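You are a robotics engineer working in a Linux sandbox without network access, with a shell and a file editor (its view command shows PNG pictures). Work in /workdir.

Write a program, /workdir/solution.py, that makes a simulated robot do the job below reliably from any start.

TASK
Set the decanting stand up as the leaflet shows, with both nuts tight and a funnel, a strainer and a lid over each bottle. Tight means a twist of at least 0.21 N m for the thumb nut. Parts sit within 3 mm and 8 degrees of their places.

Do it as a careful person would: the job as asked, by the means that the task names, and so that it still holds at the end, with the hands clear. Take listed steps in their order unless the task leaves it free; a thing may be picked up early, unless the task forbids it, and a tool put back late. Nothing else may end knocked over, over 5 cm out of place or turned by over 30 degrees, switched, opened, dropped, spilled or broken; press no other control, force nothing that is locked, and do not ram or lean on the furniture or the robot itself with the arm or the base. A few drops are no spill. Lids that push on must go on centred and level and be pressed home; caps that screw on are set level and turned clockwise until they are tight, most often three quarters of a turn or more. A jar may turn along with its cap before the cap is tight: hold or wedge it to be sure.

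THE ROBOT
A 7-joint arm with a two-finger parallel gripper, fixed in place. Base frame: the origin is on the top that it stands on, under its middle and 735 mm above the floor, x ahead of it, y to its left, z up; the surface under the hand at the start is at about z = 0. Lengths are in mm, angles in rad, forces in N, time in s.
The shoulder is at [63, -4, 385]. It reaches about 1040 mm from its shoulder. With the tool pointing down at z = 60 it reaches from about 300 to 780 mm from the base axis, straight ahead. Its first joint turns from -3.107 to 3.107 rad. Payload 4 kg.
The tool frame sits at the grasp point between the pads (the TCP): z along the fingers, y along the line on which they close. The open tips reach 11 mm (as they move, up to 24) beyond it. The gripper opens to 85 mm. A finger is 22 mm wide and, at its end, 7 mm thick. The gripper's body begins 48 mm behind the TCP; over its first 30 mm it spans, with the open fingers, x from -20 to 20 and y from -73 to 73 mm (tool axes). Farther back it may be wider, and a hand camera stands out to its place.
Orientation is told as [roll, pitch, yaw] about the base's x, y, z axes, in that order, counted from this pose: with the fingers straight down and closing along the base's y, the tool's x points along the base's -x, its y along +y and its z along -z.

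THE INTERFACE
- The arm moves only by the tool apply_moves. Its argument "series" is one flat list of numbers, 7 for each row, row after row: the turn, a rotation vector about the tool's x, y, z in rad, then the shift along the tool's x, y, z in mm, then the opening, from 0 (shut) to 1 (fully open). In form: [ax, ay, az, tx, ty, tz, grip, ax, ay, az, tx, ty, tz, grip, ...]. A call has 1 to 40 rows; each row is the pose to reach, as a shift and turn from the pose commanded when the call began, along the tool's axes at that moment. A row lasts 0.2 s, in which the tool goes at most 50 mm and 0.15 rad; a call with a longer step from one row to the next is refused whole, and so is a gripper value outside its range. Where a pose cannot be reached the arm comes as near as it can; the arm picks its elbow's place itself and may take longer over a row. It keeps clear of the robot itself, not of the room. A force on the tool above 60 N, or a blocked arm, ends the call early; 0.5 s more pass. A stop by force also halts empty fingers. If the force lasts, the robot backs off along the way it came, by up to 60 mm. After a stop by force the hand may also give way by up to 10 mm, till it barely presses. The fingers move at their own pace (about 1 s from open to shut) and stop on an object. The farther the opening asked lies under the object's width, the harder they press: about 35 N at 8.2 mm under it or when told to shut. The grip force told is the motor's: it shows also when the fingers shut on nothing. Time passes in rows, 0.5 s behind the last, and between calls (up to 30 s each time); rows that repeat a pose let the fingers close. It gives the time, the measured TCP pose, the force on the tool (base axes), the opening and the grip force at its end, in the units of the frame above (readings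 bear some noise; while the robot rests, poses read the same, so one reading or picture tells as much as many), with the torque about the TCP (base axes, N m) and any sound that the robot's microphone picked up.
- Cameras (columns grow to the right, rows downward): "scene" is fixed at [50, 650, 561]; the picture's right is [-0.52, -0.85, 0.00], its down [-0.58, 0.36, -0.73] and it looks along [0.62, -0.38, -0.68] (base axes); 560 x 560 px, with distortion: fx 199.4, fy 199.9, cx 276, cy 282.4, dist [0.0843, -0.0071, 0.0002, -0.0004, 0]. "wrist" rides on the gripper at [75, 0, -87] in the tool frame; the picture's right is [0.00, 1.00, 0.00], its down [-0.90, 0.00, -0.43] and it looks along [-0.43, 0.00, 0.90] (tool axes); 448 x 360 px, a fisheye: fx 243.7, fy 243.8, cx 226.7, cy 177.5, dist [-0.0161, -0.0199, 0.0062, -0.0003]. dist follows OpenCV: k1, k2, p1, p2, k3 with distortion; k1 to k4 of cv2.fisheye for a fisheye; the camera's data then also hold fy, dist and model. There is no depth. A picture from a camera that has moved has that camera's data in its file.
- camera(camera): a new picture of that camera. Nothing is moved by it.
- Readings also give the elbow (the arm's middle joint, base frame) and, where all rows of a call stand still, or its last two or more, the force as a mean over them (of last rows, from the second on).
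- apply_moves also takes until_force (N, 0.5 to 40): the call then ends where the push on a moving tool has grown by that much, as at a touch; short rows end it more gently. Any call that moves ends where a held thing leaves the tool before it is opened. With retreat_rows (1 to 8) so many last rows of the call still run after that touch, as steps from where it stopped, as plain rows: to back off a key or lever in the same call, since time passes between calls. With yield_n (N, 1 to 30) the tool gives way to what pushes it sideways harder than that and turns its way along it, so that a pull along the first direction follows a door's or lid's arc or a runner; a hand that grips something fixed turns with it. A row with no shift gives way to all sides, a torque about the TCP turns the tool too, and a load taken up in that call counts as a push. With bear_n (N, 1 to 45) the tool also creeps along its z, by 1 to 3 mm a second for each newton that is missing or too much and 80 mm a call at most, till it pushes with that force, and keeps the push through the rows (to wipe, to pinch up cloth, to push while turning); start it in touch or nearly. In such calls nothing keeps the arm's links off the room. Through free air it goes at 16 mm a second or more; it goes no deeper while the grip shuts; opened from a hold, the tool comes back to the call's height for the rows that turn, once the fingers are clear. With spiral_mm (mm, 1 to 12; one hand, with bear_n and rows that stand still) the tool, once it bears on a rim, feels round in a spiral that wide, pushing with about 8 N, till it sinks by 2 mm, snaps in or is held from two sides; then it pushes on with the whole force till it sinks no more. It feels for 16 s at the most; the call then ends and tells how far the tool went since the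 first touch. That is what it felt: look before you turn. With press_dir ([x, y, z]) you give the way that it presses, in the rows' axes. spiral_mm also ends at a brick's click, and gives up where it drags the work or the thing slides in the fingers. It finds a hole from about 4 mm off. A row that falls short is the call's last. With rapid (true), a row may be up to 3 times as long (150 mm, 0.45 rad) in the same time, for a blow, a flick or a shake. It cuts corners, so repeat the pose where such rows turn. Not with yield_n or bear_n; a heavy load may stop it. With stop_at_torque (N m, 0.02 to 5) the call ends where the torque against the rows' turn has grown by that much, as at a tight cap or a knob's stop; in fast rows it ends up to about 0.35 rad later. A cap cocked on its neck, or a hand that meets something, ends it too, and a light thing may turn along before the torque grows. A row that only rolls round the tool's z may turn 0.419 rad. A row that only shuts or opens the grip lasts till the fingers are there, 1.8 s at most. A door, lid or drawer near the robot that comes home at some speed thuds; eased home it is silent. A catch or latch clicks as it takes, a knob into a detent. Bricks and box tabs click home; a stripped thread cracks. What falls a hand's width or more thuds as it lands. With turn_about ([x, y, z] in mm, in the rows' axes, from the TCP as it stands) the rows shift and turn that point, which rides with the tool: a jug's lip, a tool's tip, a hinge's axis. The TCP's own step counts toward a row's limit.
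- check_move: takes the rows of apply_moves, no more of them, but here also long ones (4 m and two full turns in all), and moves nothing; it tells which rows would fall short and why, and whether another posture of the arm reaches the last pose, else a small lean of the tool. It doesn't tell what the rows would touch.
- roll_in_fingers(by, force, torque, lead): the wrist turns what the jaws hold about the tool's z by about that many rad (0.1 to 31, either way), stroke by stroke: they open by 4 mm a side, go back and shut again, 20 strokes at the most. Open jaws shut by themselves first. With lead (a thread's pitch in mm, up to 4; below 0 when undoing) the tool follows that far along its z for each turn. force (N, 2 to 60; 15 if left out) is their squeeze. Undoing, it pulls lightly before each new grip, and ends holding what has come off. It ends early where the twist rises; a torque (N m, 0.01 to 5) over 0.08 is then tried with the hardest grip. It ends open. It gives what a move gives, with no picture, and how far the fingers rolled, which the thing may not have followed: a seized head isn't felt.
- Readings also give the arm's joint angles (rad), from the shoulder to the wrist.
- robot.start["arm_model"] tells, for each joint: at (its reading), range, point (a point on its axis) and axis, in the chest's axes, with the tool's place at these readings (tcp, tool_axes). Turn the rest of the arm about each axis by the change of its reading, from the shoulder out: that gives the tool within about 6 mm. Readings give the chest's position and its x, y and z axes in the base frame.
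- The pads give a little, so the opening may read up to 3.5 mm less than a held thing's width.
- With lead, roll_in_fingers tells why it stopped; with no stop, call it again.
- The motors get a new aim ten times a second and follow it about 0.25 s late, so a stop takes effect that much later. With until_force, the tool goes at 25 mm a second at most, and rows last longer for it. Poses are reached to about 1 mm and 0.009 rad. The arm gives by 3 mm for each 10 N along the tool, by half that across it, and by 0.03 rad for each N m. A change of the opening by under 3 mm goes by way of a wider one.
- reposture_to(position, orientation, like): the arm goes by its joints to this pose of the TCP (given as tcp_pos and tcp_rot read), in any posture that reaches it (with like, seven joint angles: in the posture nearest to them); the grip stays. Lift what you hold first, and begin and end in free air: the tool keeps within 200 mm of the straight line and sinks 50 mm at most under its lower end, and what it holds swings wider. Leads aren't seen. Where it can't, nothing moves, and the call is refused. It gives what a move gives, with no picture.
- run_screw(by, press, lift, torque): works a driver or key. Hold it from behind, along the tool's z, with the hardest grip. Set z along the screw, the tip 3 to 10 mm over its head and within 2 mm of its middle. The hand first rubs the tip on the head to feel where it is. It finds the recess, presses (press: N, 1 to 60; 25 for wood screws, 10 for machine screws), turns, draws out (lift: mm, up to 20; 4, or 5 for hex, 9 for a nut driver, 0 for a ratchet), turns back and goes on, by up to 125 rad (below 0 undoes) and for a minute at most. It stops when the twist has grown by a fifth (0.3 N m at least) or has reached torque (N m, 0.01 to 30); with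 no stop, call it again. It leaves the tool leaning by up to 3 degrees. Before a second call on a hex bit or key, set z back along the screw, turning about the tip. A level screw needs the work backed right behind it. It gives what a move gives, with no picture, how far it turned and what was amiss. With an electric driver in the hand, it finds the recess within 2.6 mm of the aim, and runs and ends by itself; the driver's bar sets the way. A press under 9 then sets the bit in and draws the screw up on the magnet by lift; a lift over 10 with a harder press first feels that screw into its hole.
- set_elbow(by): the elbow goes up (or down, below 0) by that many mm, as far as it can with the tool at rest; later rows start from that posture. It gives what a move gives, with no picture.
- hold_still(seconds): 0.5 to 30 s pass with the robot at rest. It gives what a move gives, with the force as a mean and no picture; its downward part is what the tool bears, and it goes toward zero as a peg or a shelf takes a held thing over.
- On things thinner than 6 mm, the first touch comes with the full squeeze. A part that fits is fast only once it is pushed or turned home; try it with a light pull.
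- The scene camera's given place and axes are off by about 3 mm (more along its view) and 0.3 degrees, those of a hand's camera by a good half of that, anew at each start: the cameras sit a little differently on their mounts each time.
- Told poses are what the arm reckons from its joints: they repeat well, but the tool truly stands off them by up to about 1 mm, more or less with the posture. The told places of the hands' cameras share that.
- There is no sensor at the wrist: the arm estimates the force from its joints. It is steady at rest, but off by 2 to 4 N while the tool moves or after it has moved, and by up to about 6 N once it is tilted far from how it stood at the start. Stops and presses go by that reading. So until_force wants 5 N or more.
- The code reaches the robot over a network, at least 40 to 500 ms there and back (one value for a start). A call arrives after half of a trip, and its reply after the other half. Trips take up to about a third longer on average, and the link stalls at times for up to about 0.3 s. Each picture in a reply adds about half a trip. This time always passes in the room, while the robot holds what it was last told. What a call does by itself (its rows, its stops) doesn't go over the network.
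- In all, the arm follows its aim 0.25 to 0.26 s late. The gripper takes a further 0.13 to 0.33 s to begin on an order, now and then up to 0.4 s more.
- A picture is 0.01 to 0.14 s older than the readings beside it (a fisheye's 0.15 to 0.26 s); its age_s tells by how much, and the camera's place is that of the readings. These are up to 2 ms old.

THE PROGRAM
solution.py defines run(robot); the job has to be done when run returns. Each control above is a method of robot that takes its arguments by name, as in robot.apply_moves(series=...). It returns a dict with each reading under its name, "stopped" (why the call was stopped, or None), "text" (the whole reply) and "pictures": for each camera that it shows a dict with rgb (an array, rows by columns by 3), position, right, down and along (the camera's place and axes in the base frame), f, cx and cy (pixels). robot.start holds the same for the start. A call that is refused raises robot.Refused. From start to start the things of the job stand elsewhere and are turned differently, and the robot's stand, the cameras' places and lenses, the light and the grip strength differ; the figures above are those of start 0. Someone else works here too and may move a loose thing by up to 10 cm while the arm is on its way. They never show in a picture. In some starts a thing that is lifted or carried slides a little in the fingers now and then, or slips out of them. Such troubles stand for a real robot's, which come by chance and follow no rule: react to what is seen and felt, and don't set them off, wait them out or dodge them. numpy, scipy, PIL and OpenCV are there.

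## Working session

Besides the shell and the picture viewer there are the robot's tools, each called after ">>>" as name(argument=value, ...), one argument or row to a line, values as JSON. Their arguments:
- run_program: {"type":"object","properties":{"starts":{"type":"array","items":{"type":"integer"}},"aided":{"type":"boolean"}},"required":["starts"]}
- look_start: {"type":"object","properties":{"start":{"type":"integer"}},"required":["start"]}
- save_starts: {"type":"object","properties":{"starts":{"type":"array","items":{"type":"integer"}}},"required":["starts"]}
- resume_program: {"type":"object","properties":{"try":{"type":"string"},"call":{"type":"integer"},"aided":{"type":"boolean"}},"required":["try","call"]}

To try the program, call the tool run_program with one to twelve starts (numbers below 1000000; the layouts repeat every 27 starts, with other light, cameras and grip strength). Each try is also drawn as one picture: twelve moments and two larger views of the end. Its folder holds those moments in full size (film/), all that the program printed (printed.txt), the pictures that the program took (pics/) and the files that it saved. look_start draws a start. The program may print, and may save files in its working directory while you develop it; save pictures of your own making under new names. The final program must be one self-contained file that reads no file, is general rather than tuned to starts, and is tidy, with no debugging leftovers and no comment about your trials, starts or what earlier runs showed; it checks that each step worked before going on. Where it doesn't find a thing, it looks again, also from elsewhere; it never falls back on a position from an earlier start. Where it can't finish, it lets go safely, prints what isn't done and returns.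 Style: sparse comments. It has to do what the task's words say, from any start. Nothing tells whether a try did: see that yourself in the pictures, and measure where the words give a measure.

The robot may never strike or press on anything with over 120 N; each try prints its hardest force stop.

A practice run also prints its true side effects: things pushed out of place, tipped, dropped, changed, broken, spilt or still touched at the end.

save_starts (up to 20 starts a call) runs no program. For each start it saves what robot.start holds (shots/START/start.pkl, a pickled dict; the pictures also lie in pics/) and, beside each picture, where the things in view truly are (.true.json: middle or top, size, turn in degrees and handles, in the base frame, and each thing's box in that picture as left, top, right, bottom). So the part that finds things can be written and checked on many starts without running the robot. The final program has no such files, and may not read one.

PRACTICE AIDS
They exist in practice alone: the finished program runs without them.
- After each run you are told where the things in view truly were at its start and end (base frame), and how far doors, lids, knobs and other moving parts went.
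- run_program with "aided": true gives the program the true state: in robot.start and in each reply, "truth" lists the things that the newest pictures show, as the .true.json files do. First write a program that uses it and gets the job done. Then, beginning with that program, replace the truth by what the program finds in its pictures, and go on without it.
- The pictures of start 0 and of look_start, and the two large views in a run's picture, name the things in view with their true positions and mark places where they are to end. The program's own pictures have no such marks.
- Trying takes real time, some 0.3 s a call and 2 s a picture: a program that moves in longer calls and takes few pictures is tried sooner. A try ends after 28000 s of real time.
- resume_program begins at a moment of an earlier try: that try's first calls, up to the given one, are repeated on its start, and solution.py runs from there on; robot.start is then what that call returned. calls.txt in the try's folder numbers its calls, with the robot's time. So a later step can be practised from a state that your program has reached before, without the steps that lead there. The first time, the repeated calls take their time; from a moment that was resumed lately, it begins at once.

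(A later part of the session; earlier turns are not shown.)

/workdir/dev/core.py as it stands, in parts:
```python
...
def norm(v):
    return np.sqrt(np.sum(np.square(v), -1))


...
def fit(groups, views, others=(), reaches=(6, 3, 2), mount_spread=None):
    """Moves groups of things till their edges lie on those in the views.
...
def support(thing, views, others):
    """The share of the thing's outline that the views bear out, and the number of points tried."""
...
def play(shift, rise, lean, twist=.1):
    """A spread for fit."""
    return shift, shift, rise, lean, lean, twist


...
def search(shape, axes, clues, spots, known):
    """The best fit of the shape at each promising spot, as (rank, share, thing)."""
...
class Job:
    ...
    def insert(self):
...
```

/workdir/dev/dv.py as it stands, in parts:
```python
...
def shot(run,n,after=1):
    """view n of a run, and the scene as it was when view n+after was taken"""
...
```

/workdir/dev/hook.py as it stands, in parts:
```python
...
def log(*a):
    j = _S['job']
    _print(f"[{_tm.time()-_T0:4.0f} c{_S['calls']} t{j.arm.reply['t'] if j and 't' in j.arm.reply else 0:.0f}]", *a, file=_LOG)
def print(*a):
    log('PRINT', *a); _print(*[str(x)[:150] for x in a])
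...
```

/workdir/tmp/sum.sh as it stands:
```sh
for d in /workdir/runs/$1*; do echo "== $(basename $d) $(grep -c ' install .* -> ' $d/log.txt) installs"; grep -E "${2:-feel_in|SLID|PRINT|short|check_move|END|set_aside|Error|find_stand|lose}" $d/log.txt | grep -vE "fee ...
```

>>> run_program(
  starts=[28,29,33,34,36,40,41,42,43,47,51],
  aided=true,
)

```text
start 28: the program ran to its end; ended at 433 s after 201 calls; force stops 0; side effects: none; picture: runs/021_start28/film.png
truly, at the start (base frame, mm): steel stand base middle [327.0, 310.0, 70.0], turned -4.0 degrees; bottle nest middle [130.0, 252.0, 16.0], turned 0.0 degrees; funnel bar middle [85.0, 335.0, 21.0], turned 0.0 degrees; spacer sleeve middle [160.0, 412.0, 59.0], turned 0.0 degrees; open frosted bottle middle [663.0, 517.0, 40.0], turned -170.0 degrees; cup funnel middle [546.0, 384.0, 39.0], turned 45.0 degrees; strainer cup middle [567.0, 130.0, 15.0], turned 32.0 degrees; dust lid middle [306.0, 411.0, 11.0], turned -152.0 degrees; spacer sleeve middle [100.0, 412.0, 59.0], turned 0.0 degrees; open frosted bottle middle [478.0, 441.0, 48.0], turned 94.0 degrees; cup funnel middle [337.0, 175.0, 31.0], turned -119.0 degrees; strainer cup middle [703.0, 380.0, 23.0], turned 76.0 degrees; dust lid middle [705.0, 66.0, 11.0], turned 150.0 degrees; thumb nut middle [214.0, 438.0, 8.0], turned 105.0 degrees; thumb nut middle [-88.0, 344.0, 7.0], turned 86.0 degrees; second decanting stand parts board middle [595.0, 330.0, 25.0], turned 0.0 degrees
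truly, at the end (base frame, mm): steel stand base middle [327.0, 310.0, 70.0], turned -4.0 degrees; bottle nest middle [328.0, 311.0, 18.0], turned -4.0 degrees; funnel bar middle [85.0, 335.0, 21.0], turned 0.0 degrees; spacer sleeve middle [160.0, 412.0, 59.0], turned 0.0 degrees; open frosted bottle middle [297.0, 313.0, 54.0], turned -62.0 degrees; cup funnel middle [546.0, 384.0, 39.0], turned 45.0 degrees; strainer cup middle [567.0, 130.0, 15.0], turned 32.0 degrees; dust lid middle [306.0, 411.0, 11.0], turned -152.0 degrees; spacer sleeve middle [100.0, 412.0, 59.0], turned 0.0 degrees; open frosted bottle middle [478.0, 441.0, 48.0], turned 94.0 degrees; cup funnel middle [337.0, 175.0, 31.0], turned -119.0 degrees; strainer cup middle [703.0, 380.0, 23.0], turned 76.0 degrees; dust lid middle [705.0, 66.0, 11.0], turned 150.0 degrees; thumb nut middle [214.0, 438.0, 8.0], turned 105.0 degrees; thumb nut middle [-88.0, 344.0, 7.0], turned 86.0 degrees; second decanting stand parts board middle [595.0, 330.0, 25.0], turned 0.0 degrees
Setback: there is no way to grip the bottle
Setback: there is no way to grip the bottle
Setback: there is no way to grip the bottle
Setback: there is no way to grip the bottle
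Setback: there is no way to grip the bottle
Setback: there is no way to grip the bottle
Setback: there is no way to grip the bottle
Setback: there is no way to grip the bottle
Stopped, as there is no way to grip the bottle.
Not fitted: bottle, sleeve, sleeve, bar, nut, nut, funnel, funnel, strainer, strainer, lid, lid.

start 29: the program ran to its end; ended at 1311 s after 521 calls; force stops 0; side effects: none; picture: runs/021_start29/film.png
truly, at the start (base frame, mm): steel stand base middle [340.0, 330.0, 70.0], turned 0.0 degrees; bottle nest middle [306.0, 131.0, 8.0], turned 35.0 degrees; funnel bar middle [60.0, 289.0, 21.0], turned -13.0 degrees; spacer sleeve middle [150.0, 346.0, 59.0], turned -13.0 degrees; open frosted bottle middle [417.0, 408.0, 40.0], turned -81.0 degrees; cup funnel middle [780.0, 326.0, 31.0], turned -114.0 degrees; strainer cup middle [605.0, 460.0, 19.0], turned -19.0 degrees; dust lid middle [667.0, 155.0, 11.0], turned 93.0 degrees; spacer sleeve middle [92.0, 360.0, 59.0], turned -13.0 degrees; open frosted bottle middle [320.0, 229.0, 40.0], turned -58.0 degrees; cup funnel middle [524.0, 144.0, 31.0], turned -6.0 degrees; strainer cup middle [702.0, 400.0, 23.0], turned -134.0 degrees; dust lid middle [469.0, 278.0, 17.0], turned -10.0 degrees; thumb nut middle [-60.0, 508.0, 7.0], turned 24.0 degrees; thumb nut middle [91.0, 550.0, 7.0], turned -43.0 degrees; decanting stand leaflet middle [340.0, 570.0, 133.0], turned 0.0 degrees
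truly, at the end (base frame, mm): steel stand base middle [340.0, 330.0, 70.0], turned 0.0 degrees; bottle nest middle [341.0, 330.0, 18.0], turned 180.0 degrees; funnel bar middle [341.0, 330.0, 120.0], turned 0.0 degrees; spacer sleeve middle [259.0, 330.0, 65.0], turned -73.0 degrees; open frosted bottle middle [371.0, 330.0, 54.0], turned -101.0 degrees; cup funnel middle [371.0, 330.0, 115.0], turned -125.0 degrees; strainer cup middle [311.0, 330.0, 141.0], turned -23.0 degrees; dust lid middle [371.0, 331.0, 160.0], turned 150.0 degrees; spacer sleeve middle [422.0, 329.0, 65.0], turned -4.0 degrees; open frosted bottle middle [309.0, 330.0, 54.0], turned -78.0 degrees; cup funnel middle [310.0, 330.0, 115.0], turned 9.0 degrees; strainer cup middle [371.0, 331.0, 141.0], turned -174.0 degrees; dust lid middle [310.0, 330.0, 160.0], turned 51.0 degrees; thumb nut middle [422.0, 330.0, 131.0], turned -16.0 degrees; thumb nut middle [258.0, 330.0, 131.0], turned 127.0 degrees; second decanting stand parts board middle [595.0, 330.0, 25.0], turned 0.0 degrees
Setback: the lid slipped out of the fingers
The stand is set up.

start 33: the program ran to its end; ended at 1416 s after 485 calls; force stops 0; side effects: none; picture: runs/021_start33/film.png
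truly, at the start (base frame, mm): steel stand base middle [263.0, 297.0, 70.0], turned 113.0 degrees; bottle nest middle [-92.0, 383.0, 16.0], turned 101.0 degrees; funnel bar middle [-15.0, 285.0, 21.0], turned 0.0 degrees; spacer sleeve middle [60.0, 362.0, 59.0], turned 0.0 degrees; open frosted bottle middle [585.0, 436.0, 14.0], turned -172.0 degrees; cup funnel middle [570.0, 107.0, 31.0], turned 62.0 degrees; strainer cup middle [355.0, 67.0, 15.0], turned 17.0 degrees; dust lid middle [185.0, 124.0, 11.0], turned -57.0 degrees; spacer sleeve middle [0.0, 362.0, 59.0], turned 0.0 degrees; open frosted bottle middle [666.0, 209.0, 40.0], turned 146.0 degrees; cup funnel middle [520.0, 236.0, 39.0], turned -107.0 degrees; strainer cup middle [399.0, 377.0, 23.0], turned -119.0 degrees; dust lid middle [675.0, 335.0, 11.0], turned 3.0 degrees; thumb nut middle [-205.0, 323.0, 7.0], turned -144.0 degrees; thumb nut middle [146.0, 265.0, 7.0], turned -59.0 degrees; second decanting stand parts board middle [495.0, 280.0, 25.0], turned 0.0 degrees
truly, at the end (base frame, mm): steel stand base middle [263.0, 297.0, 70.0], turned 113.0 degrees; bottle nest middle [263.0, 298.0, 18.0], turned -67.0 degrees; funnel bar middle [264.0, 297.0, 120.0], turned -67.0 degrees; cup funnel middle [252.0, 327.0, 115.0], turned 143.0 degrees; dust lid middle [275.0, 269.0, 160.0], turned 46.0 degrees; spacer sleeve middle [231.0, 373.0, 65.0], turned -87.0 degrees; cup funnel middle [275.0, 269.0, 115.0], turned -53.0 degrees; strainer cup middle [275.0, 269.0, 141.0], turned -87.0 degrees; dust lid middle [252.0, 327.0, 160.0], turned 5.0 degrees; thumb nut middle [231.0, 373.0, 131.0], turned 57.0 degrees; thumb nut middle [295.0, 221.0, 131.0], turned -68.0 degrees; decanting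 stand leaflet middle [224.0, 520.0, 133.0], turned 0.0 degrees; first decanting stand parts board middle [-15.0, 280.0, 12.0], turned 0.0 degrees; second decanting stand parts board middle [495.0, 280.0, 25.0], turned 0.0 degrees
Setback: the funnel is not where it was
The stand is set up.

start 34: the program ran to its end; ended at 1517 s after 524 calls; force stops 0; side effects: none; picture: runs/021_start34/film.png
truly, at the start (base frame, mm): steel stand base middle [340.0, 313.0, 70.0], turned 0.0 degrees; bottle nest middle [141.0, 260.0, 16.0], turned 1.0 degrees; funnel bar middle [95.0, 343.0, 21.0], turned 1.0 degrees; spacer sleeve middle [168.0, 421.0, 59.0], turned 1.0 degrees; open frosted bottle middle [612.0, 382.0, 48.0], turned 95.0 degrees; cup funnel middle [306.0, 414.0, 31.0], turned 170.0 degrees; strainer cup middle [542.0, 290.0, 23.0], turned 165.0 degrees; dust lid middle [718.0, 451.0, 18.0], turned 95.0 degrees; spacer sleeve middle [108.0, 420.0, 59.0], turned 1.0 degrees; open frosted bottle middle [370.0, 232.0, 40.0], turned 71.0 degrees; cup funnel middle [461.0, 148.0, 31.0], turned -76.0 degrees; strainer cup middle [439.0, 216.0, 15.0], turned -99.0 degrees; dust lid middle [536.0, 103.0, 11.0], turned 156.0 degrees; thumb nut middle [60.0, 564.0, 7.0], turned 60.0 degrees; thumb nut middle [-4.0, 401.0, 15.0], turned -56.0 degrees; second decanting stand parts board middle [604.0, 337.0, 25.0], turned -3.0 degrees
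truly, at the end (base frame, mm): steel stand base middle [340.0, 313.0, 70.0], turned 0.0 degrees; bottle nest middle [340.0, 313.0, 18.0], turned -1.0 degrees; funnel bar middle [340.0, 313.0, 120.0], turned 0.0 degrees; spacer sleeve middle [258.0, 313.0, 65.0], turned -59.0 degrees; open frosted bottle middle [372.0, 312.0, 54.0], turned 75.0 degrees; cup funnel middle [309.0, 313.0, 115.0], turned 140.0 degrees; dust lid middle [372.0, 313.0, 160.0], turned 126.0 degrees; spacer sleeve middle [422.0, 312.0, 65.0], turned 21.0 degrees; open frosted bottle middle [310.0, 313.0, 54.0], turned 71.0 degrees; cup funnel middle [372.0, 313.0, 115.0], turned -66.0 degrees; dust lid middle [308.0, 313.0, 160.0], turned 176.0 degrees; thumb nut middle [258.0, 314.0, 131.0], turned -131.0 degrees; thumb nut middle [422.0, 312.0, 131.0], turned -98.0 degrees; decanting stand leaflet middle [324.0, 581.0, 133.0], turned 1.0 degrees; first decanting stand parts board middle [95.0, 337.0, 12.0], turned 1.0 degrees; second decanting stand parts board middle [604.0, 337.0, 25.0], turned -3.0 degrees
Setback: the fingers did not get round the nest
Setback: the fingers did not get round the nest
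Setback: the nut slipped out of the fingers
Setback: the strainer slipped out of the fingers
solution.py:295: RuntimeWarning: invalid value encountered in arccos
  return np.arccos(min(self.T[2, 2], 1))
The stand is set up.

start 36: the program ran to its end; ended at 1533 s after 557 calls; force stops 0; side effects: none; picture: runs/021_start36/film.png
truly, at the start (base frame, mm): steel stand base middle [275.0, 287.0, 70.0], turned -2.0 degrees; bottle nest middle [-115.0, 512.0, 8.0], turned 82.0 degrees; funnel bar middle [35.0, 285.0, 21.0], turned 0.0 degrees; spacer sleeve middle [110.0, 362.0, 59.0], turned 0.0 degrees; open frosted bottle middle [385.0, 359.0, 14.0], turned 90.0 degrees; cup funnel middle [273.0, 167.0, 31.0], turned -139.0 degrees; strainer cup middle [639.0, 395.0, 19.0], turned -159.0 degrees; dust lid middle [607.0, 273.0, 19.0], turned -82.0 degrees; spacer sleeve middle [50.0, 362.0, 59.0], turned 0.0 degrees; open frosted bottle middle [554.0, 486.0, 40.0], turned -155.0 degrees; cup funnel middle [714.0, 273.0, 31.0], turned 78.0 degrees; strainer cup middle [725.0, 185.0, 15.0], turned -157.0 degrees; dust lid middle [523.0, 166.0, 19.0], turned 166.0 degrees; thumb nut middle [83.0, 232.0, 15.0], turned -111.0 degrees; thumb nut middle [-133.0, 339.0, 7.0], turned 78.0 degrees; second decanting stand parts board middle [547.0, 270.0, 25.0], turned -1.0 degrees
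truly, at the end (base frame, mm): steel stand base middle [275.0, 287.0, 70.0], turned -2.0 degrees; bottle nest middle [275.0, 287.0, 18.0], turned -2.0 degrees; funnel bar middle [275.0, 287.0, 120.0], turned -2.0 degrees; spacer sleeve middle [193.0, 290.0, 65.0], turned -49.0 degrees; open frosted bottle middle [306.0, 287.0, 54.0], turned 41.0 degrees; cup funnel middle [244.0, 289.0, 115.0], turned -151.0 degrees; strainer cup middle [306.0, 287.0, 141.0], turned -126.0 degrees; dust lid middle [306.0, 286.0, 160.0], turned -43.0 degrees; spacer sleeve middle [356.0, 285.0, 65.0], turned -2.0 degrees; open frosted bottle middle [245.0, 288.0, 54.0], turned -166.0 degrees; cup funnel middle [306.0, 287.0, 115.0], turned 87.0 degrees; strainer cup middle [244.0, 288.0, 141.0], turned -141.0 degrees; dust lid middle [243.0, 288.0, 160.0], turned 174.0 degrees; thumb nut middle [193.0, 289.0, 131.0], turned 100.0 degrees; thumb nut middle [356.0, 284.0, 131.0], turned 20.0 degrees; decanting stand leaflet middle [268.0, 512.0, 133.0], turned -1.0 degrees
Setback: the nest slipped out of the fingers
Setback: the strainer slipped out of the fingers
solution.py:295: RuntimeWarning: invalid value encountered in arccos
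  return np.arccos(min(self.T[2, 2], 1))
The stand is set up.

start 40: the program ran to its end; ended at 1365 s after 482 calls; force stops 0; side effects: none; picture: runs/021_start40/film.png
truly, at the start (base frame, mm): steel stand base middle [347.0, 144.0, 70.0], turned -162.0 degrees; bottle nest middle [141.0, 232.0, 16.0], turned -44.0 degrees; funnel bar middle [165.0, 323.0, 21.0], turned -44.0 degrees; spacer sleeve middle [273.0, 327.0, 59.0], turned -44.0 degrees; open frosted bottle middle [661.0, 33.0, 40.0], turned 11.0 degrees; cup funnel middle [546.0, 4.0, 23.0], turned -34.0 degrees; strainer cup middle [371.0, -165.0, 15.0], turned -93.0 degrees; dust lid middle [454.0, 82.0, 15.0], turned 32.0 degrees; spacer sleeve middle [229.0, 369.0, 59.0], turned -44.0 degrees; open frosted bottle middle [691.0, -125.0, 40.0], turned 149.0 degrees; cup funnel middle [238.0, -35.0, 31.0], turned 174.0 degrees; strainer cup middle [604.0, -107.0, 23.0], turned 133.0 degrees; dust lid middle [416.0, -52.0, 19.0], turned 35.0 degrees; thumb nut middle [14.0, 401.0, 7.0], turned 125.0 degrees; thumb nut middle [109.0, 525.0, 7.0], turned -26.0 degrees; decanting stand leaflet middle [537.0, 288.0, 133.0], turned -44.0 degrees
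truly, at the end (base frame, mm): steel stand base middle [347.0, 144.0, 70.0], turned -162.0 degrees; bottle nest middle [347.0, 144.0, 18.0], turned -162.0 degrees; funnel bar middle [347.0, 144.0, 120.0], turned 18.0 degrees; spacer sleeve middle [270.0, 118.0, 65.0], turned -115.0 degrees; open frosted bottle middle [318.0, 135.0, 54.0], turned 70.0 degrees; cup funnel middle [377.0, 154.0, 115.0], turned 127.0 degrees; strainer cup middle [319.0, 135.0, 141.0], turned -44.0 degrees; dust lid middle [319.0, 136.0, 160.0], turned 90.0 degrees; spacer sleeve middle [425.0, 170.0, 65.0], turned -85.0 degrees; open frosted bottle middle [377.0, 154.0, 54.0], turned -173.0 degrees; cup funnel middle [319.0, 135.0, 115.0], turned -116.0 degrees; strainer cup middle [377.0, 155.0, 141.0], turned 166.0 degrees; dust lid middle [378.0, 155.0, 160.0], turned 73.0 degrees; thumb nut middle [425.0, 170.0, 131.0], turned 31.0 degrees; thumb nut middle [269.0, 118.0, 131.0], turned -114.0 degrees; decanting stand leaflet middle [537.0, 288.0, 133.0], turned -44.0 degrees
Setback: the nest is not where it was
Setback: the nest was not gripped as planned
The stand is set up.

start 41: the program ran to its end; ended at 1333 s after 478 calls; force stops 0; side effects: none; picture: runs/021_start41/film.png
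truly, at the start (base frame, mm): steel stand base middle [392.0, 296.0, 70.0], turned -3.0 degrees; bottle nest middle [180.0, 202.0, 16.0], turned 0.0 degrees; funnel bar middle [135.0, 285.0, 21.0], turned 0.0 degrees; spacer sleeve middle [210.0, 362.0, 59.0], turned 0.0 degrees; open frosted bottle middle [405.0, 142.0, 40.0], turned -101.0 degrees; cup funnel middle [570.0, 104.0, 31.0], turned 138.0 degrees; strainer cup middle [437.0, 201.0, 15.0], turned -112.0 degrees; dust lid middle [787.0, 420.0, 15.0], turned -20.0 degrees; spacer sleeve middle [150.0, 362.0, 59.0], turned 0.0 degrees; open frosted bottle middle [591.0, 368.0, 48.0], turned -160.0 degrees; cup funnel middle [740.0, 46.0, 31.0], turned -39.0 degrees; strainer cup middle [665.0, 468.0, 15.0], turned 122.0 degrees; dust lid middle [650.0, 102.0, 11.0], turned 141.0 degrees; thumb nut middle [74.0, 488.0, 7.0], turned -111.0 degrees; thumb nut middle [15.0, 397.0, 12.0], turned 66.0 degrees; decanting stand leaflet middle [374.0, 529.0, 133.0], turned 1.0 degrees
truly, at the end (base frame, mm): steel stand base middle [392.0, 296.0, 70.0], turned -2.0 degrees; bottle nest middle [392.0, 296.0, 18.0], turned -2.0 degrees; funnel bar middle [391.0, 296.0, 120.0], turned -2.0 degrees; spacer sleeve middle [310.0, 300.0, 65.0], turned -62.0 degrees; open frosted bottle middle [362.0, 297.0, 54.0], turned -93.0 degrees; cup funnel middle [360.0, 297.0, 115.0], turned 157.0 degrees; strainer cup middle [360.0, 297.0, 141.0], turned -44.0 degrees; dust lid middle [787.0, 420.0, 15.0], turned -20.0 degrees; spacer sleeve middle [473.0, 292.0, 65.0], turned 6.0 degrees; open frosted bottle middle [424.0, 295.0, 54.0], turned -163.0 degrees; cup funnel middle [423.0, 295.0, 115.0], turned -12.0 degrees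; strainer cup middle [665.0, 468.0, 15.0], turned 122.0 degrees; dust lid middle [650.0, 102.0, 11.0], turned 141.0 degrees; thumb nut middle [310.0, 299.0, 131.0], turned -167.0 degrees; thumb nut middle [474.0, 292.0, 131.0], turned -21.0 degrees; decanting stand leaflet middle [374.0, 529.0, 133.0], turned 1.0 degrees
Setback: the strainer is not seated
Setback: there is no way to grip the strainer
Setback: there is no way to grip the strainer
Setback: there is no way to grip the strainer
Setback: there is no way to grip the strainer
Setback: there is no way to grip the strainer
Setback: there is no way to grip the strainer
Setback: there is no way to grip the strainer
Stopped, as there is no way to grip the strainer.
Not fitted: strainer, strainer, lid, lid.

start 42: the program ran to its end; ended at 1273 s after 530 calls; force stops 0; side effects: none; picture: runs/021_start42/film.png
truly, at the start (base frame, mm): steel stand base middle [400.0, 154.0, 70.0], turned -87.0 degrees; bottle nest middle [290.0, 160.0, 8.0], turned 114.0 degrees; funnel bar middle [135.0, 335.0, 21.0], turned 0.0 degrees; spacer sleeve middle [210.0, 412.0, 59.0], turned 0.0 degrees; open frosted bottle middle [811.0, 410.0, 14.0], turned -92.0 degrees; cup funnel middle [575.0, 110.0, 31.0], turned -13.0 degrees; strainer cup middle [497.0, 122.0, 15.0], turned 141.0 degrees; dust lid middle [312.0, 297.0, 11.0], turned -74.0 degrees; spacer sleeve middle [150.0, 412.0, 59.0], turned 0.0 degrees; open frosted bottle middle [538.0, 382.0, 48.0], turned -130.0 degrees; cup funnel middle [743.0, 172.0, 31.0], turned 32.0 degrees; strainer cup middle [764.0, 307.0, 23.0], turned 25.0 degrees; dust lid middle [440.0, 300.0, 11.0], turned -59.0 degrees; thumb nut middle [123.0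, 529.0, 7.0], turned -74.0 degrees; thumb nut middle [-30.0, 337.0, 7.0], turned 108.0 degrees; second decanting stand parts board middle [647.0, 337.0, 25.0], turned 3.0 degrees
truly, at the end (base frame, mm): steel stand base middle [400.0, 154.0, 70.0], turned -87.0 degrees; bottle nest middle [401.0, 155.0, 18.0], turned 93.0 degrees; funnel bar middle [400.0, 155.0, 120.0], turned -87.0 degrees; cup funnel middle [402.0, 124.0, 115.0], turned 40.0 degrees; strainer cup middle [403.0, 125.0, 141.0], turned -166.0 degrees; dust lid middle [400.0, 186.0, 160.0], turned -92.0 degrees; spacer sleeve middle [396.0, 236.0, 65.0], turned -97.0 degrees; cup funnel middle [399.0, 186.0, 115.0], turned 83.0 degrees; strainer cup middle [400.0, 186.0, 141.0], turned 102.0 degrees; dust lid middle [403.0, 125.0, 160.0], turned -27.0 degrees; thumb nut middle [396.0, 236.0, 131.0], turned 88.0 degrees; thumb nut middle [404.0, 72.0, 131.0], turned 1.0 degrees; first decanting stand parts board middle [135.0, 330.0, 12.0], turned 0.0 degrees; decanting stand leaflet middle [398.0, 581.0, 133.0], turned 1.0 degrees
The stand is set up.

start 43: the program ran to its end; ended at 1253 s after 447 calls; force stops 0; side effects: none; picture: runs/021_start43/film.png
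truly, at the start (base frame, mm): steel stand base middle [452.0, 247.0, 70.0], turned -77.0 degrees; bottle nest middle [220.0, 252.0, 16.0], turned 5.0 degrees; funnel bar middle [168.0, 331.0, 21.0], turned 5.0 degrees; spacer sleeve middle [235.0, 414.0, 59.0], turned 5.0 degrees; open frosted bottle middle [633.0, 359.0, 48.0], turned -131.0 degrees; cup funnel middle [788.0, 82.0, 31.0], turned -75.0 degrees; strainer cup middle [735.0, 240.0, 23.0], turned 36.0 degrees; dust lid middle [825.0, 422.0, 16.0], turned 27.0 degrees; spacer sleeve middle [175.0, 409.0, 59.0], turned 5.0 degrees; open frosted bottle middle [835.0, 298.0, 40.0], turned 83.0 degrees; cup funnel middle [739.0, 513.0, 31.0], turned -144.0 degrees; strainer cup middle [660.0, 220.0, 23.0], turned 80.0 degrees; dust lid middle [603.0, 138.0, 11.0], turned -143.0 degrees; thumb nut middle [151.0, 543.0, 7.0], turned 49.0 degrees; thumb nut middle [362.0, 396.0, 7.0], turned 66.0 degrees; decanting stand leaflet middle [448.0, 579.0, 133.0], turned 1.0 degrees
truly, at the end (base frame, mm): steel stand base middle [452.0, 247.0, 70.0], turned -77.0 degrees; bottle nest middle [453.0, 248.0, 18.0], turned -77.0 degrees; funnel bar middle [453.0, 247.0, 120.0], turned -77.0 degrees; spacer sleeve middle [472.0, 168.0, 65.0], turned 8.0 degrees; open frosted bottle middle [461.0, 218.0, 54.0], turned -97.0 degrees; cup funnel middle [460.0, 217.0, 115.0], turned -10.0 degrees; strainer cup middle [445.0, 278.0, 141.0], turned -21.0 degrees; dust lid middle [445.0, 278.0, 160.0], turned 10.0 degrees; spacer sleeve middle [433.0, 327.0, 65.0], turned -82.0 degrees; open frosted bottle middle [445.0, 278.0, 54.0], turned 137.0 degrees; cup funnel middle [446.0, 278.0, 115.0], turned -141.0 degrees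; dust lid middle [460.0, 215.0, 160.0], turned -89.0 degrees; thumb nut middle [433.0, 327.0, 131.0], turned -53.0 degrees; thumb nut middle [471.0, 168.0, 131.0], turned 30.0 degrees; second decanting stand parts board middle [695.0, 330.0, 25.0], turned 0.0 degrees; decanting stand leaflet middle [448.0, 579.0, 133.0], turned 1.0 degrees
The stand is set up.

start 47: the program ran to its end; ended at 1202 s after 474 calls; force stops 0; side effects: none; picture: runs/021_start47/film.png
truly, at the start (base frame, mm): steel stand base middle [391.0, 258.0, 70.0], turned 89.0 degrees; bottle nest middle [180.0, 252.0, 16.0], turned 0.0 degrees; funnel bar middle [135.0, 335.0, 21.0], turned 0.0 degrees; spacer sleeve middle [210.0, 412.0, 59.0], turned 0.0 degrees; open frosted bottle middle [484.0, 318.0, 40.0], turned -165.0 degrees; cup funnel middle [298.0, 249.0, 31.0], turned 101.0 degrees; strainer cup middle [867.0, 330.0, 15.0], turned -119.0 degrees; dust lid middle [332.0, 414.0, 11.0], turned 159.0 degrees; spacer sleeve middle [150.0, 412.0, 59.0], turned 0.0 degrees; open frosted bottle middle [647.0, 434.0, 48.0], turned -5.0 degrees; cup funnel middle [487.0, 182.0, 31.0], turned -6.0 degrees; strainer cup middle [690.0, 194.0, 19.0], turned 55.0 degrees; dust lid middle [450.0, 414.0, 11.0], turned 59.0 degrees; thumb nut middle [92.0, 495.0, 7.0], turned 126.0 degrees; thumb nut middle [-42.0, 390.0, 7.0], turned -68.0 degrees; decanting stand leaflet middle [377.0, 565.0, 133.0], turned 0.0 degrees
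truly, at the end (base frame, mm): steel stand base middle [390.0, 258.0, 70.0], turned 89.0 degrees; bottle nest middle [391.0, 259.0, 18.0], turned -91.0 degrees; funnel bar middle [391.0, 258.0, 120.0], turned -91.0 degrees; spacer sleeve middle [388.0, 176.0, 65.0], turned -1.0 degrees; open frosted bottle middle [391.0, 228.0, 54.0], turned -147.0 degrees; cup funnel middle [390.0, 228.0, 115.0], turned 129.0 degrees; strainer cup middle [392.0, 289.0, 141.0], turned -92.0 degrees; dust lid middle [392.0, 289.0, 160.0], turned 98.0 degrees; open frosted bottle middle [391.0, 290.0, 54.0], turned 54.0 degrees; cup funnel middle [392.0, 290.0, 115.0], turned 31.0 degrees; strainer cup middle [389.0, 228.0, 141.0], turned 113.0 degrees; dust lid middle [389.0, 228.0, 160.0], turned 97.0 degrees; thumb nut middle [388.0, 176.0, 131.0], turned 15.0 degrees; thumb nut middle [392.0, 340.0, 131.0], turned -172.0 degrees; decanting stand leaflet middle [377.0, 565.0, 133.0], turned 0.0 degrees; second decanting stand parts board middle [659.0, 327.0, 25.0], turned -3.0 degrees
The stand is set up.

start 51: the program ran to its end; ended at 1334 s after 494 calls; force stops 0; side effects: none; picture: runs/021_start51/film.png
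truly, at the start (base frame, mm): steel stand base middle [289.0, 206.0, 70.0], turned 127.0 degrees; bottle nest middle [99.0, 260.0, 16.0], turned 4.0 degrees; funnel bar middle [49.0, 340.0, 21.0], turned 4.0 degrees; spacer sleeve middle [118.0, 422.0, 59.0], turned 4.0 degrees; open frosted bottle middle [708.0, 367.0, 14.0], turned -85.0 degrees; cup funnel middle [329.0, 419.0, 31.0], turned 76.0 degrees; strainer cup middle [343.0, 353.0, 15.0], turned -93.0 degrees; dust lid middle [737.0, 396.0, 11.0], turned -94.0 degrees; spacer sleeve middle [59.0, 417.0, 59.0], turned 4.0 degrees; open frosted bottle middle [510.0, 432.0, 48.0], turned 153.0 degrees; cup funnel middle [596.0, 488.0, 31.0], turned 118.0 degrees; strainer cup middle [447.0, 145.0, 15.0], turned 56.0 degrees; dust lid middle [602.0, 155.0, 11.0], turned 135.0 degrees; thumb nut middle [-84.0, 428.0, 12.0], turned -80.0 degrees; thumb nut middle [-156.0, 356.0, 7.0], turned 124.0 degrees
truly, at the end (base frame, mm): steel stand base middle [289.0, 206.0, 70.0], turned 127.0 degrees; bottle nest middle [290.0, 206.0, 18.0], turned -53.0 degrees; funnel bar middle [290.0, 207.0, 120.0], turned -53.0 degrees; spacer sleeve middle [240.0, 272.0, 65.0], turned -79.0 degrees; open frosted bottle middle [272.0, 232.0, 54.0], turned 116.0 degrees; cup funnel middle [308.0, 182.0, 115.0], turned 112.0 degrees; strainer cup middle [271.0, 233.0, 141.0], turned -157.0 degrees; dust lid middle [271.0, 233.0, 160.0], turned -117.0 degrees; spacer sleeve middle [338.0, 141.0, 65.0], turned 1.0 degrees; open frosted bottle middle [308.0, 182.0, 54.0], turned -151.0 degrees; cup funnel middle [271.0, 232.0, 115.0], turned 55.0 degrees; strainer cup middle [308.0, 183.0, 141.0], turned 102.0 degrees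; dust lid middle [308.0, 183.0, 160.0], turned -138.0 degrees; thumb nut middle [338.0, 140.0, 131.0], turned 179.0 degrees; thumb nut middle [240.0, 272.0, 131.0], turned -60.0 degrees; first decanting stand parts board middle [49.0, 335.0, 12.0], turned 4.0 degrees
Setback: the lid is not where it was
The stand is set up.
```

```bash
cd /workdir; sort -n tmp/mem.txt | head -1; sh tmp/sum.sh 021 'feel_in|SLID|Setback|Over its|short|set_aside|Error|find_stand|lose|make_room' 130 | grep -v "no way to grip" | awk '!s[$0]++' | cut -c1-130 | head -120
```

```text
1045
== 021_start28 2 installs
c124 weigh_up v50 -> None [27.2 0.1 61.6]t30 0.62 SLID
c127 weigh_up v51 -> None [28.1 -0.1 59.5]t32 0.65 SLID
c137 feelt32 12 3 -> True bottle 9.1 9.1 9.2 9.1 0.9 err [-1.3 0. -0.3]
== 021_start29 14 installs
c96 feelt11 12 3 -> True bottle 9.3 9.0 9.4 9.4 9.4 0.6 err [-1.9 0.1 -0.2]
c342 feelt22 40 3 -> True funnel 5.9 -0.2 err [-0.7 -0. -0.1]
c370 set_aside [[[[520. 140. 0.]t0 0.00] [[ 0. 480. 0.]t0 0.00] [[400. 160. 0.]t0 0.00]]] -> None 
c416 set_aside [[[[520. 140. 0.]t0 0.00] [[ 0. 480. 0.]t0 0.00] [[400. 160. 0.]t0 0.00]]] -> None 
c455 weigh_up v115 -> None [ 2.7 0.2 40.4]t11 0.64 SLID
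c461 feelt11 6 3 -> True lid 3.2 -2.0 err [-0.2 0.4 2. ]
c482 travel short [371.5 328.8 219. ]t0 [625.3 203. 170. ]t0 301 [0.258, 0.92, -0.168, 1.204, 0.15, 1.028, -0.106]
c482 PRINT Setback: the lid slipped out of the fingers
c482 lose lid@[-0. 0. 25.] [625.3 203. 170. ] -> None 
== 021_start33 14 installs
c87 set_aside [[[[440. 20. 0.]t0 0.00] [[-100. 460. 0.]t0 0.00] [[560. -20. 0.]t0 0.00]]] -> None 
c326 feelt0 40 3 -> True funnel 5.2 -0.5 err [ 0.4 -0.4 0.5]
c341 PRINT Setback: the funnel is not where it was
c348 lose funnel@[570.1 106.8 31.2] -> None 
== 021_start34 14 installs
c53 PRINT Setback: the fingers did not get round the nest
c68 PRINT Setback: the fingers did not get round the nest
c240 travel short [257.7 313. 193.2]t0 [135.2 381. 175.7]t0 167 [1.367, 0.536, -0.01, 2.021, 0.01, 0.586, -0.494]
c240 PRINT Setback: the nut slipped out of the fingers
c240 lose nut@[-0.3 0. 19.2] [135.2 381. 175.7] -> None 
c255 check_move would fall short: row 11, 12, 13, 14, 15, 16 (row 11: joint 6, 7 at its end (1 is at the shoulder); short by 5.0 m
c361 feelt0 40 3 -> True funnel 5.3 5.7 5.5 5.8 -0.6 err [-1.4 -0.3 0.6]
c433 travel short [371.1 312.1 218.1]t0 [386.4 320. 216.2]t0 18 [0.677, 0.574, -0.141, 1.751, 0.106, 0.82, -0.148]
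c433 PRINT Setback: the strainer slipped out of the fingers
c433 lose strainer@[-0.1 0. 29.6] [386.4 320. 216.2] -> None 
c503 weigh_up v125 -> None [-18.8 0.1 35.4]t38 0.52 SLID
== 021_start36 14 installs
c53 travel short [274.8 287.2 197.5]t0 [112.9 456.4 315.4]t0 274 [1.045, 0.52, -0.632, 1.581, 0.332, 1.15, 0.586]
c53 PRINT Setback: the nest slipped out of the fingers
c53 lose nest@[-0.2 0. 22.5] [112.9 456.4 315.4] -> None 
c110 set_aside [[[[540. 80. 0.]t0 0.00] [[-100. 460. 0.]t0 0.00] [[420. 100. 0.]t0 0.00]]] -> None 
c406 set_aside [[[[540. 80. 0.]t0 0.00] [[-100. 460. 0.]t0 0.00] [[420. 120. 0.]t0 0.00]]] -> None 
c420 PRINT Setback: the strainer slipped out of the fingers
c420 lose strainer@[-0.1 0. 29.8] [242.9 289.6 217.4] -> None 
c454 lose strainer@[474.8 269.5 68.4]T20 -> None 
c467 weigh_up v120 -> None [ 1.1 0.5 39.9]t7 0.32 SLID
c471 weigh_up v121 -> None [-5.4 -0.8 42. ]t3 0.70 SLID
c476 set_aside [[[[540. 80. 0.]t0 0.00] [[-100. 460. 0.]t0 0.00] [[420. 120. 0.]t0 0.00]]] -> None 
== 021_start40 14 installs
c47 PRINT Setback: the nest is not where it was
c63 PRINT Setback: the nest was not gripped as planned
c145 feelt0 12 3 -> True bottle 9.4 9.3 9.4 0.6 err [ 1. -0.2 -0.6]
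c434 weigh_up v111 -> None [ 4.2 -0.1 39.2]t13 0.54 SLID
c461 weigh_up v118 -> None [ 1.2 -0.2 37.8]t8 0.60 SLID
== 021_start41 10 installs
c58 weigh_up v24 -> None [-0.2 0. 30.5]t1 0.82 SLID
c63 set_aside [[[[-60. 480. 0.]t0 0.00] [[-60. 480. 0.]t0 2.00] [[-60. 480. 0.]t0 0.00]..]] -> None 
c245 feelt1 23 3 -> False bar 7.7 7.9 7.6 7.6 7.8 8.2 7.9 7.9 7.4 6.9 7.8 7.8 7.5 6.0 7.6 7.6 7.5 7.5 err [-0.9 0.1 -7.4]
c394 feelt0 40 3 -> True funnel 5.3 -0.2 err [ 0.1 -0.1 0.2]
c425 PRINT Setback: the strainer is not seated
== 021_start42 14 installs
c118 weigh_up v41 -> None [ 40.9 -0.4 -10.5]t61 0.54 SLID
c123 set_aside [[[[409.9 333.4 14. ]t90 4.39] [[406.6 389.9 14. ]t90 4.23] [[350.1 386.6 14. ]t90 4.84]..]] -> None 
c141 weigh_up v46 -> None [36.8 -0.6 37.9]t55 0.46 SLID
c147 feelt55 12 3 -> False bottle 15.3 15.4 err [-12.5 0.2 -9. ]
c149 weigh_up v48 -> None [34.7 -0. 45.8]t52 0.43 SLID
c166 feelt52 12 4.50 -> True bottle 11.9 11.8 12.3 12.3 8.4 8.7 0.9 err [-1.8 -1.1 0.8]
c241 feelt9 23 3 -> True bar 7.7 -0.3 err [-0.1 -0.7 0.3]
c266 feelt11 8 3 -> True nut 5.1 -0.6 err [-0.9 0.5 0.8]
c307 check_move would fall short: row 12, 13, 14, 15 (row 12: joint 6, 7 at its end (1 is at the shoulder); short by 5.0 mm and 0.
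c308 check_move would fall short: row 12, 13, 14, 15, 16 (row 12: joint 6, 7 at its end (1 is at the shoulder); short by 5.0 mm an
c309 check_move would fall short: row 11, 12, 13, 16 (row 11: joint 6, 7 at its end (1 is at the shoulder); short by 5.0 mm and 0.
c441 set_aside [[[[560. 120. 0.]t0 0.00] [[-20. 480. 0.]t0 0.00] [[300. 360. 0.]t0 0.00]]] -> None 
c480 weigh_up v122 -> None [-1.2 -0.3 38.6]t0 0.58 SLID
c482 feelt0 6 3 -> True lid -3.5 err [-0.1 -0.1 3.5]
c504 weigh_up v128 -> None [-1.3 0. 38.6]t1 0.56 SLID
c514 feelt1 6 3 -> True lid 3.3 3.2 3.3 3.3 -2.9 err [-1.4 -0.4 3. ]
== 021_start43 14 installs
== 021_start47 14 installs
c90 feelt0 12 3 -> True bottle 9.4 9.4 0.3 err [ 0.4 -0.1 -0.3]
c195 feelt8 23 3 -> True bar 6.9 6.4 0.5 err [ 0.4 -0.2 -0.5]
c392 set_aside [[[[540. 100. 0.]t0 0.00] [[ 0. 480. 0.]t0 0.00] [[-40. 360. 0.]t0 0.00]]] -> None 
== 021_start51 14 installs
c110 weigh_up v36 -> None [-21.5 0.7 21.9]t81 0.55 SLID
c113 weigh_up v37 -> None [-16.1 0.2 17.1]t82 0.50 SLID
c118 set_aside [[[[530.1 81.3 14. ]t90 5.41] [[558.7 130.1 14. ]t90 4.38] [[509.9 158.7 14. ]t90 4.24]..]] -> None 
c217 feelt9 23 3 -> True bar 7.0 5.7 1.0 err [ 0.1 0.1 -1. ]
c239 weigh_up v66 -> None [-0.3 0.1 28.8]t5 0.72 SLID
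c427 PRINT Setback: the lid is not where it was
c434 lose lid@[602. 155. 10.6] -> None 
c449 weigh_up v116 -> None [ 0.7 -0. 38.4]t9 0.54 SLID
```

```bash
cd /workdir; grep -E " c(8[0-9]|9[0-9]|1[01][0-9]) " runs/021_start28/log.txt | cut -c7-220; echo; grep -B7 -A8 "is not seated" runs/021_start41/log.txt | cut -c7-220 | head -24
```

```text
c82 t178] survey  -> None leaflet@[528.4 498.6  45.3]T61 board@[595.4 329.6  24.5] board@[ 83.6 331.2  12. ] nest@[129.4 252.3  15.9] lid@[306.1 411.2  10.9] bar@[ 84.6 335.5  20.9] lid@[704.8  66.3  11. ] nut@[-89
c86 t188] measure nest@[129.4 252.3  15.9] [v40 v41] -> True nest@[129.9 251.9  15.8] 0.87
c94 t202] take nest@[129.9 251.9  15.8] [v40 v41] plan3.7 -> None tool [130.5 251.9  62.5]t0 o41.1 lean0 q[1.29, 0.777, -0.009, 2.47, -0.093, -0.103, 0.367]
c97 t206] weigh_up v43 -> None [-0.3 -0.1 30.2]t0 0.79 [-0.3 -0.1  0.1]
c97 t206] track_stand [v43] -> 0.71 [327.1 309.3  -0.3] -3.8
c100 t210] weigh_up v44 -> None [-0.3 -0.1 30.4]t0 0.83 [-0.3 -0.1  0.3]
c100 t210] track_stand [v44] -> 0.76 [327.6 310.   -0.3] -4.2
c102 t215] feel_in [327.7 310.5  40.4]t0 4 2.00 -> True nest -0.2 err [ 0.1 -0.1  0.2]
c109 t227] track_stand [v45 v46] -> 0.73 [327.5 310.2  -0.3] -4.1
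c109 t227] misfit nest@[327.5 310.2  18. ] [v45 v46] -> [0.83 0.51 0.65] nest@[327.9 310.6  17.6]
c109 t227] install nest -> nest@[327.9 310.6  18. ] 
c113 t233] measure bottle@[664.4 518.7  40. ] [v47 v48] -> True bottle@[663.3 516.4  40.1] 0.62

c405 t1127] measure strainer@[436.2 200.8  14.5] [v97 v98] -> True strainer@[436.6 200.8  14.6] 0.64
c413 t1144] take strainer@[436.6 200.8  14.6] [v97 v98] plan1.2 -> None tool [436.7 201.   69.7]t0 o36.7 lean0 q[0.637, 0.829, 0.215, 1.939, -0.394, 0.414, -0.998]
c416 t1149] weigh_up v100 -> None [ 0.2  0.  44.4]t0 0.68 [-0.1  0.   0.3]
c416 t1149] track_stand [v100] -> 0.69 [391.  295.1  -0.3] -2.4
c418 t1157] feel_in [359.9 297.  170.4]t0 20 3 -> True strainer 0.4 err [ 0.   0.2 -0.4]
c425 t1166] track_stand [v101 v102] -> 0.69 [391.3 294.8  -0.3] -2.4
c425 t1166] misfit strainer@[360.4 296.7 140.5] [v101 v102] -> [0.62 0.90 3.82] strainer@[361.1 295.8 137. ]T2
c425 t1166] install strainer SETBACK the strainer is not seated
c425 t1166] PRINT Setback: the strainer is not seated
c428 t1171] recover  -> None 
c432 t1175] measure strainer@[361.1 295.8 137. ]T2 [v103 v104] -> True strainer@[360.9 297.  136.8]T5 0.65
c432 t1175] make_room strainer@[360.9 297.  136.8]T5 SETBACK there is no way to grip the strainer
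c432 t1175] install strainer SETBACK there is no way to grip the strainer
c432 t1175] PRINT Setback: there is no way to grip the strainer
c435 t1192] recover  -> None 
c439 t1196] measure strainer@[360.9 297.  136.8]T5 [v105 v106] -> True strainer@[361.1 297.1 136.8]T7 0.65
c439 t1196] make_room strainer@[361.1 297.1 136.8]T7 SETBACK there is no way to grip the strainer
```

```bash
cd /workdir; export OPENBLAS_NUM_THREADS=1; grep -E "survey|lose" runs/021_start28/log.txt | cut -c7-620; grep -E " c(14[0-9]|15[0-9]) " runs/021_start28/log.txt | cut -c7-200;  grep -E " c(4[5-9]|[56][0-9]|7[0-9]) " runs/021_start34/log.txt | grep -v survey| cut -c7-200; grep -E " c(4[3-9]|[56][0-9]|7[0-9]) " runs/021_start40/log.txt | grep -v survey| cut -c7-200
```

```text
c31 t43] survey [v0 v1 v2..] -> None leaflet@[528.4 498.6  45.3]T61 board@[594.6 331.   24.4] board@[ 83.6 331.2  12. ] nest@[129.7 252.6  15.9] lid@[306. 412.  11.] bar@[ 84.6 335.3  20.9] lid@[704.8  66.7  11. ] nut@[-89.1 344.9   7. ] nut@[213.  439.2   9.4]T16 sleeve@[ 99.8 412.4  59. ] sleeve@[159.9 412.5  59. ] funnel@[546.2 384.5  39. ] bottle@[663.3 518.6  40. ] strainer@[567.5 130.5  14.5] funnel@[336.7 175.7  31. ] base@[327.5 311.2  69.4] bottle@[994.1 557.8  23.7]T75
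c70 t127] survey [v0 v1 v2..] -> None leaflet@[528.4 498.6  45.3]T61 board@[594.6 330.7  24.3] board@[ 83.6 331.2  12. ] nest@[129.6 252.4  15.9] lid@[305.9 411.7  10.9] bar@[ 84.7 335.2  20.9] lid@[704.8  66.3  11. ] nut@[-89.  344.7   7. ] nut@[213.  439.2   9.4]T16 sleeve@[ 99.8 412.3  59. ] sleeve@[159.9 412.4  59. ] funnel@[546.  384.2  39.1] bottle@[663.4 517.9  40. ] strainer@[567.3 130.2  14.5] funnel@[336.5 175.7  31.1] base@[327.3 310.8  69.4] bottle@[996.9 557.   25.9]T71 strainer@[708.8 378.   28.4]T22
c82 t178] survey  -> None leaflet@[528.4 498.6  45.3]T61 board@[595.4 329.6  24.5] board@[ 83.6 331.2  12. ] nest@[129.4 252.3  15.9] lid@[306.1 411.2  10.9] bar@[ 84.6 335.5  20.9] lid@[704.8  66.3  11. ] nut@[-89.  344.7   7. ] nut@[213.  439.2   9.4]T16 sleeve@[ 99.8 412.7  59. ] sleeve@[160.4 412.5  59. ] funnel@[547.8 383.5  39. ] bottle@[664.4 518.7  40. ] strainer@[568.  128.   14.5] funnel@[336.2 174.7  31. ] base@[327.3 310.3  69.2] bottle@[996.9 557.   25.9]T71 strainer@[705.  378.5  22.5] mount [ 74.7   1.1 -86.1] [ 0.3 -6.   2.2]
c144 t287] track_stand [v52 v53] -> 0.75 [327.5 310.1  -0.3] -4.1
c144 t287] misfit bottle@[297. 313.  54.] [v52 v53] -> [0.66 1.03 2.26] bottle@[297.1 313.3  55.9]
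c144 t287] install bottle -> bottle@[297.1 313.3  54. ] 
c148 t294] measure bottle@[996.9 557.   25.9]T71 [v54 v55] -> True bottle@[995.2 558.   26.3]T71 0.33
c148 t294] make_room bottle@[995.2 558.   26.3]T71 SETBACK there is no way to grip the bottle
c148 t294] install bottle SETBACK there is no way to grip the bottle
c148 t294] PRINT Setback: there is no way to grip the bottle
c151 t309] recover  -> None 
c155 t312] measure bottle@[995.2 558.   26.3]T71 [v56 v57] -> True bottle@[995.7 558.7  27.6]T67 0.34
c155 t312] make_room bottle@[995.7 558.7  27.6]T67 SETBACK there is no way to grip the bottle
c155 t312] install bottle SETBACK there is no way to grip the bottle
c155 t312] PRINT Setback: there is no way to grip the bottle
c158 t327] recover  -> None 
c45 t130] measure nest@[140.1 259.8  15.9] [v19 v20] -> True nest@[140.3 259.9  15.7] 0.85
c53 t146] take nest@[140.3 259.9  15.7] [v19 v20] plan3.6 SETBACK the fingers did not get round the nest
c53 t146] install nest SETBACK the fingers did not get round the nest
c53 t146] PRINT Setback: the fingers did not get round the nest
c56 t152] recover  -> None 
c60 t158] measure nest@[140.5 259.8  15.7] [v22 v23] -> True nest@[121.5 285.1  16. ] 0.36
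c68 t176] take nest@[121.5 285.1  16. ] [v22 v23] plan3.9 SETBACK the fingers did not get round the nest
c68 t176] install nest SETBACK the fingers did not get round the nest
c68 t176] PRINT Setback: the fingers did not get round the nest
c71 t181] recover  -> None 
c75 t188] measure nest@[121.5 285.3  16. ] [v25 v26] -> True nest@[ 77.7 283.3  16.1] 0.83
c43 t112] measure nest@[140.1 232.1  16. ] [v19 v20] -> True nest@[140.8 232.1  15.9] 0.88
c47 t118] take nest@[140.8 232.1  15.9] [v19 v20] plan3.6 SETBACK the nest is not where it was
c47 t118] install nest SETBACK the nest is not where it was
c47 t118] PRINT Setback: the nest is not where it was
c50 t124] recover  -> None 
c54 t128] measure nest@[140.8 232.1  15.9] [v22 v23] -> True nest@[135.4 256.4  15.9] 0.35
c63 t145] take nest@[135.4 256.4  15.9] [v22 v23] plan3.9 SETBACK the nest was not gripped as planned
c63 t145] install nest SETBACK the nest was not gripped as planned
c63 t145] PRINT Setback: the nest was not gripped as planned
c66 t150] recover  -> None 
c70 t155] measure nest@[135.3 256.2  15.9] [v25 v26] -> True nest@[ 94.8 294.7  15.3] 0.85
c78 t170] take nest@[ 94.8 294.7  15.3] [v25 v26] plan3.6 -> None tool [ 97.8 297.5  62.3]t17 o42.7 lean17 q[1.023, 0.894, -0.386, 2.086, 0.332, 0.494, -0.819]
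```

```bash
cd /workdir; export OPENBLAS_NUM_THREADS=1; grep -h "measure" runs/02[01]*/log.txt | grep "True" | grep -v "bottle@.99" | awk '{print $NF, $0}' | sort -n | head -14 | sed -E 's/\[ *[0-9]+ c/[c/' | cut -c1-140; cat > tmp/f7.py <<'E'
import sys,re,glob; sys.path.insert(0,'/workdir/dev')
from dv import *
res=collections.defaultdict(list)
for d in sorted(glob.glob('/workdir/runs/02[01]*')):
    run=d.split('/')[-1]
    for l in open(d+'/log.txt'):
        m=re.search(r'\] take (\w+)@\[([^]]*)\].*?\[v(\d+) v(\d+)\]',l)
        if not m or '-> False' in l: continue
        v,S=shot(run+'',int(m[4])+1,0); c=np.array(m[2].split(),float)
        t=min([t for t in S.things if t.shape.name==m[1]],key=lambda t:norm(t.centre-c)); a=support(t,[v],S.things)[0]
        fit([([t],play(1.5,.3,.01,.01))],[v],S.things,(4,2)); b,n=support(t,[v],S.things)
        res[m[1]].append((round(b,2),round(a,2),int(n),run[-2:]+('!' if 'SETBACK' in l else '')))
for k,r in res.items(): print(k,len(r),[tuple(float(x) if not isinstance(x,str) else x for x in y) for y in sorted(r)[:6]])
E
sed -i 's#glob.glob(f./workdir/runs/{run}\*.)\[0\]#sorted(glob.glob(f"/workdir/runs/{run}*"))[0]#g' dev/dv.py; python3 tmp/f7.py
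```

```text
0.35 [c54 t128] measure nest@[140.8 232.1  15.9] [v22 v23] -> True nest@[135.4 256.4  15.9] 0.35
0.36 [c60 t158] measure nest@[140.5 259.8  15.7] [v22 v23] -> True nest@[121.5 285.1  16. ] 0.36
0.39 [c458 t1345] measure strainer@[320.9 227.2  18.7]T88 [v117 v118] -> True strainer@[322.6 221.9  14.3] 0.39
0.48 [c127 t241] measure bottle@[380. 360.  14.]T90 [v42 v43] -> True bottle@[380.8 364.1  13.7]T93 0.48
0.48 [c400 t1075] measure strainer@[496.9 122.1  14.5] [v102 v103] -> True strainer@[496.8 120.4  14.4] 0.48
0.52 [c79 t154] measure bottle@[538.  382.4  48. ] [v30 v31] -> True bottle@[537.7 381.8  48.2] 0.52
0.52 [c433 t1106] measure strainer@[892.6 226.8  14.5] [v124 v125] -> True strainer@[893.4 228.2  14.6] 0.52
0.53 [c117 t236] measure bottle@[ 706.9 -333.7   40. ] [v36 v37] -> True bottle@[ 705.2 -334.9   40.1] 0.53
0.53 [c155 t264] measure bottle@[492.2 340.4  40. ] [v60 v61] -> True bottle@[490.7 341.7  40.2] 0.53
0.53 [c448 t1124] measure strainer@[921.9 161.   17.5]T9 [v129 v130] -> True strainer@[925.3 158.4  14.4] 0.53
0.54 [c39 t86] measure bottle@[808.7 405.5  16.5]T86 [v17 v18] -> True bottle@[809.9 411.7  14. ]T90 0.54
0.54 [c122 t268] measure bottle@[520. 120.  14.]T90 [v38 v39] -> True bottle@[520.4 118.2  14.3]T93 0.54
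0.54 [c445 t1146] measure strainer@[560.  120.   14.5] [v113 v114] -> True strainer@[560.7 120.6  14.7] 0.54
0.55 [c77 t175] measure bottle@[382.9 339.6  26.9]T70 [v26 v27] -> True bottle@[382.4 338.1  25.1]T73 0.55
nest 28 [(0.11, 0.08, 227.0, '40!'), (0.32, 0.3, 220.0, '34!'), (0.35, 0.34, 220.0, '40!'), (0.78, 0.78, 221.0, '10'), (0.81, 0.79, 227.0, '41'), (0.83, 0.81, 228.0, '12')]
bottle 39 [(0.38, 0.3, 127.0, '42'), (0.47, 0.4, 127.0, '17'), (0.47, 0.42, 153.0, '51'), (0.51, 0.31, 162.0, '36'), (0.53, 0.53, 142.0, '26'), (0.54, 0.52, 160.0, '28')]
sleeve 32 [(0.75, 0.73, 86.0, '42'), (0.76, 0.73, 86.0, '40'), (0.76, 0.74, 86.0, '42'), (0.77, 0.77, 86.0, '34'), (0.78, 0.69, 87.0, '47'), (0.78, 0.75, 87.0, '51')]
bar 16 [(0.61, 0.6, 333.0, '10'), (0.68, 0.63, 331.0, '33'), (0.73, 0.7, 332.0, '41'), (0.74, 0.73, 332.0, '17'), (0.74, 0.74, 334.0, '14'), (0.76, 0.69, 335.0, '36')]
nut 33 [(0.57, 0.53, 61.0, '51'), (0.6, 0.46, 62.0, '17'), (0.62, 0.63, 63.0, '33'), (0.65, 0.36, 62.0, '14'), (0.65, 0.55, 61.0, '41'), (0.65, 0.61, 63.0, '10')]
funnel 34 [(0.12, 0.11, 161.0, '33!'), (0.18, 0.14, 158.0, '17!'), (0.49, 0.48, 160.0, '51'), (0.53, 0.5, 158.0, 't8'), (0.54, 0.52, 159.0, '17'), (0.56, 0.51, 151.0, '33')]
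strainer 48 [(0.09, 0.07, 109.0, '26!'), (0.43, 0.34, 118.0, '36'), (0.45, 0.45, 124.0, 't8'), (0.51, 0.5, 100.0, '36'), (0.52, 0.38, 108.0, '26'), (0.55, 0.54, 121.0, '10')]
lid 31 [(0.04, 0.04, 91.0, '51!'), (0.55, 0.5, 102.0, '26'), (0.57, 0.55, 103.0, '33'), (0.58, 0.58, 102.0, '40'), (0.61, 0.59, 102.0, '29'), (0.7, 0.67, 90.0, '43')]
```

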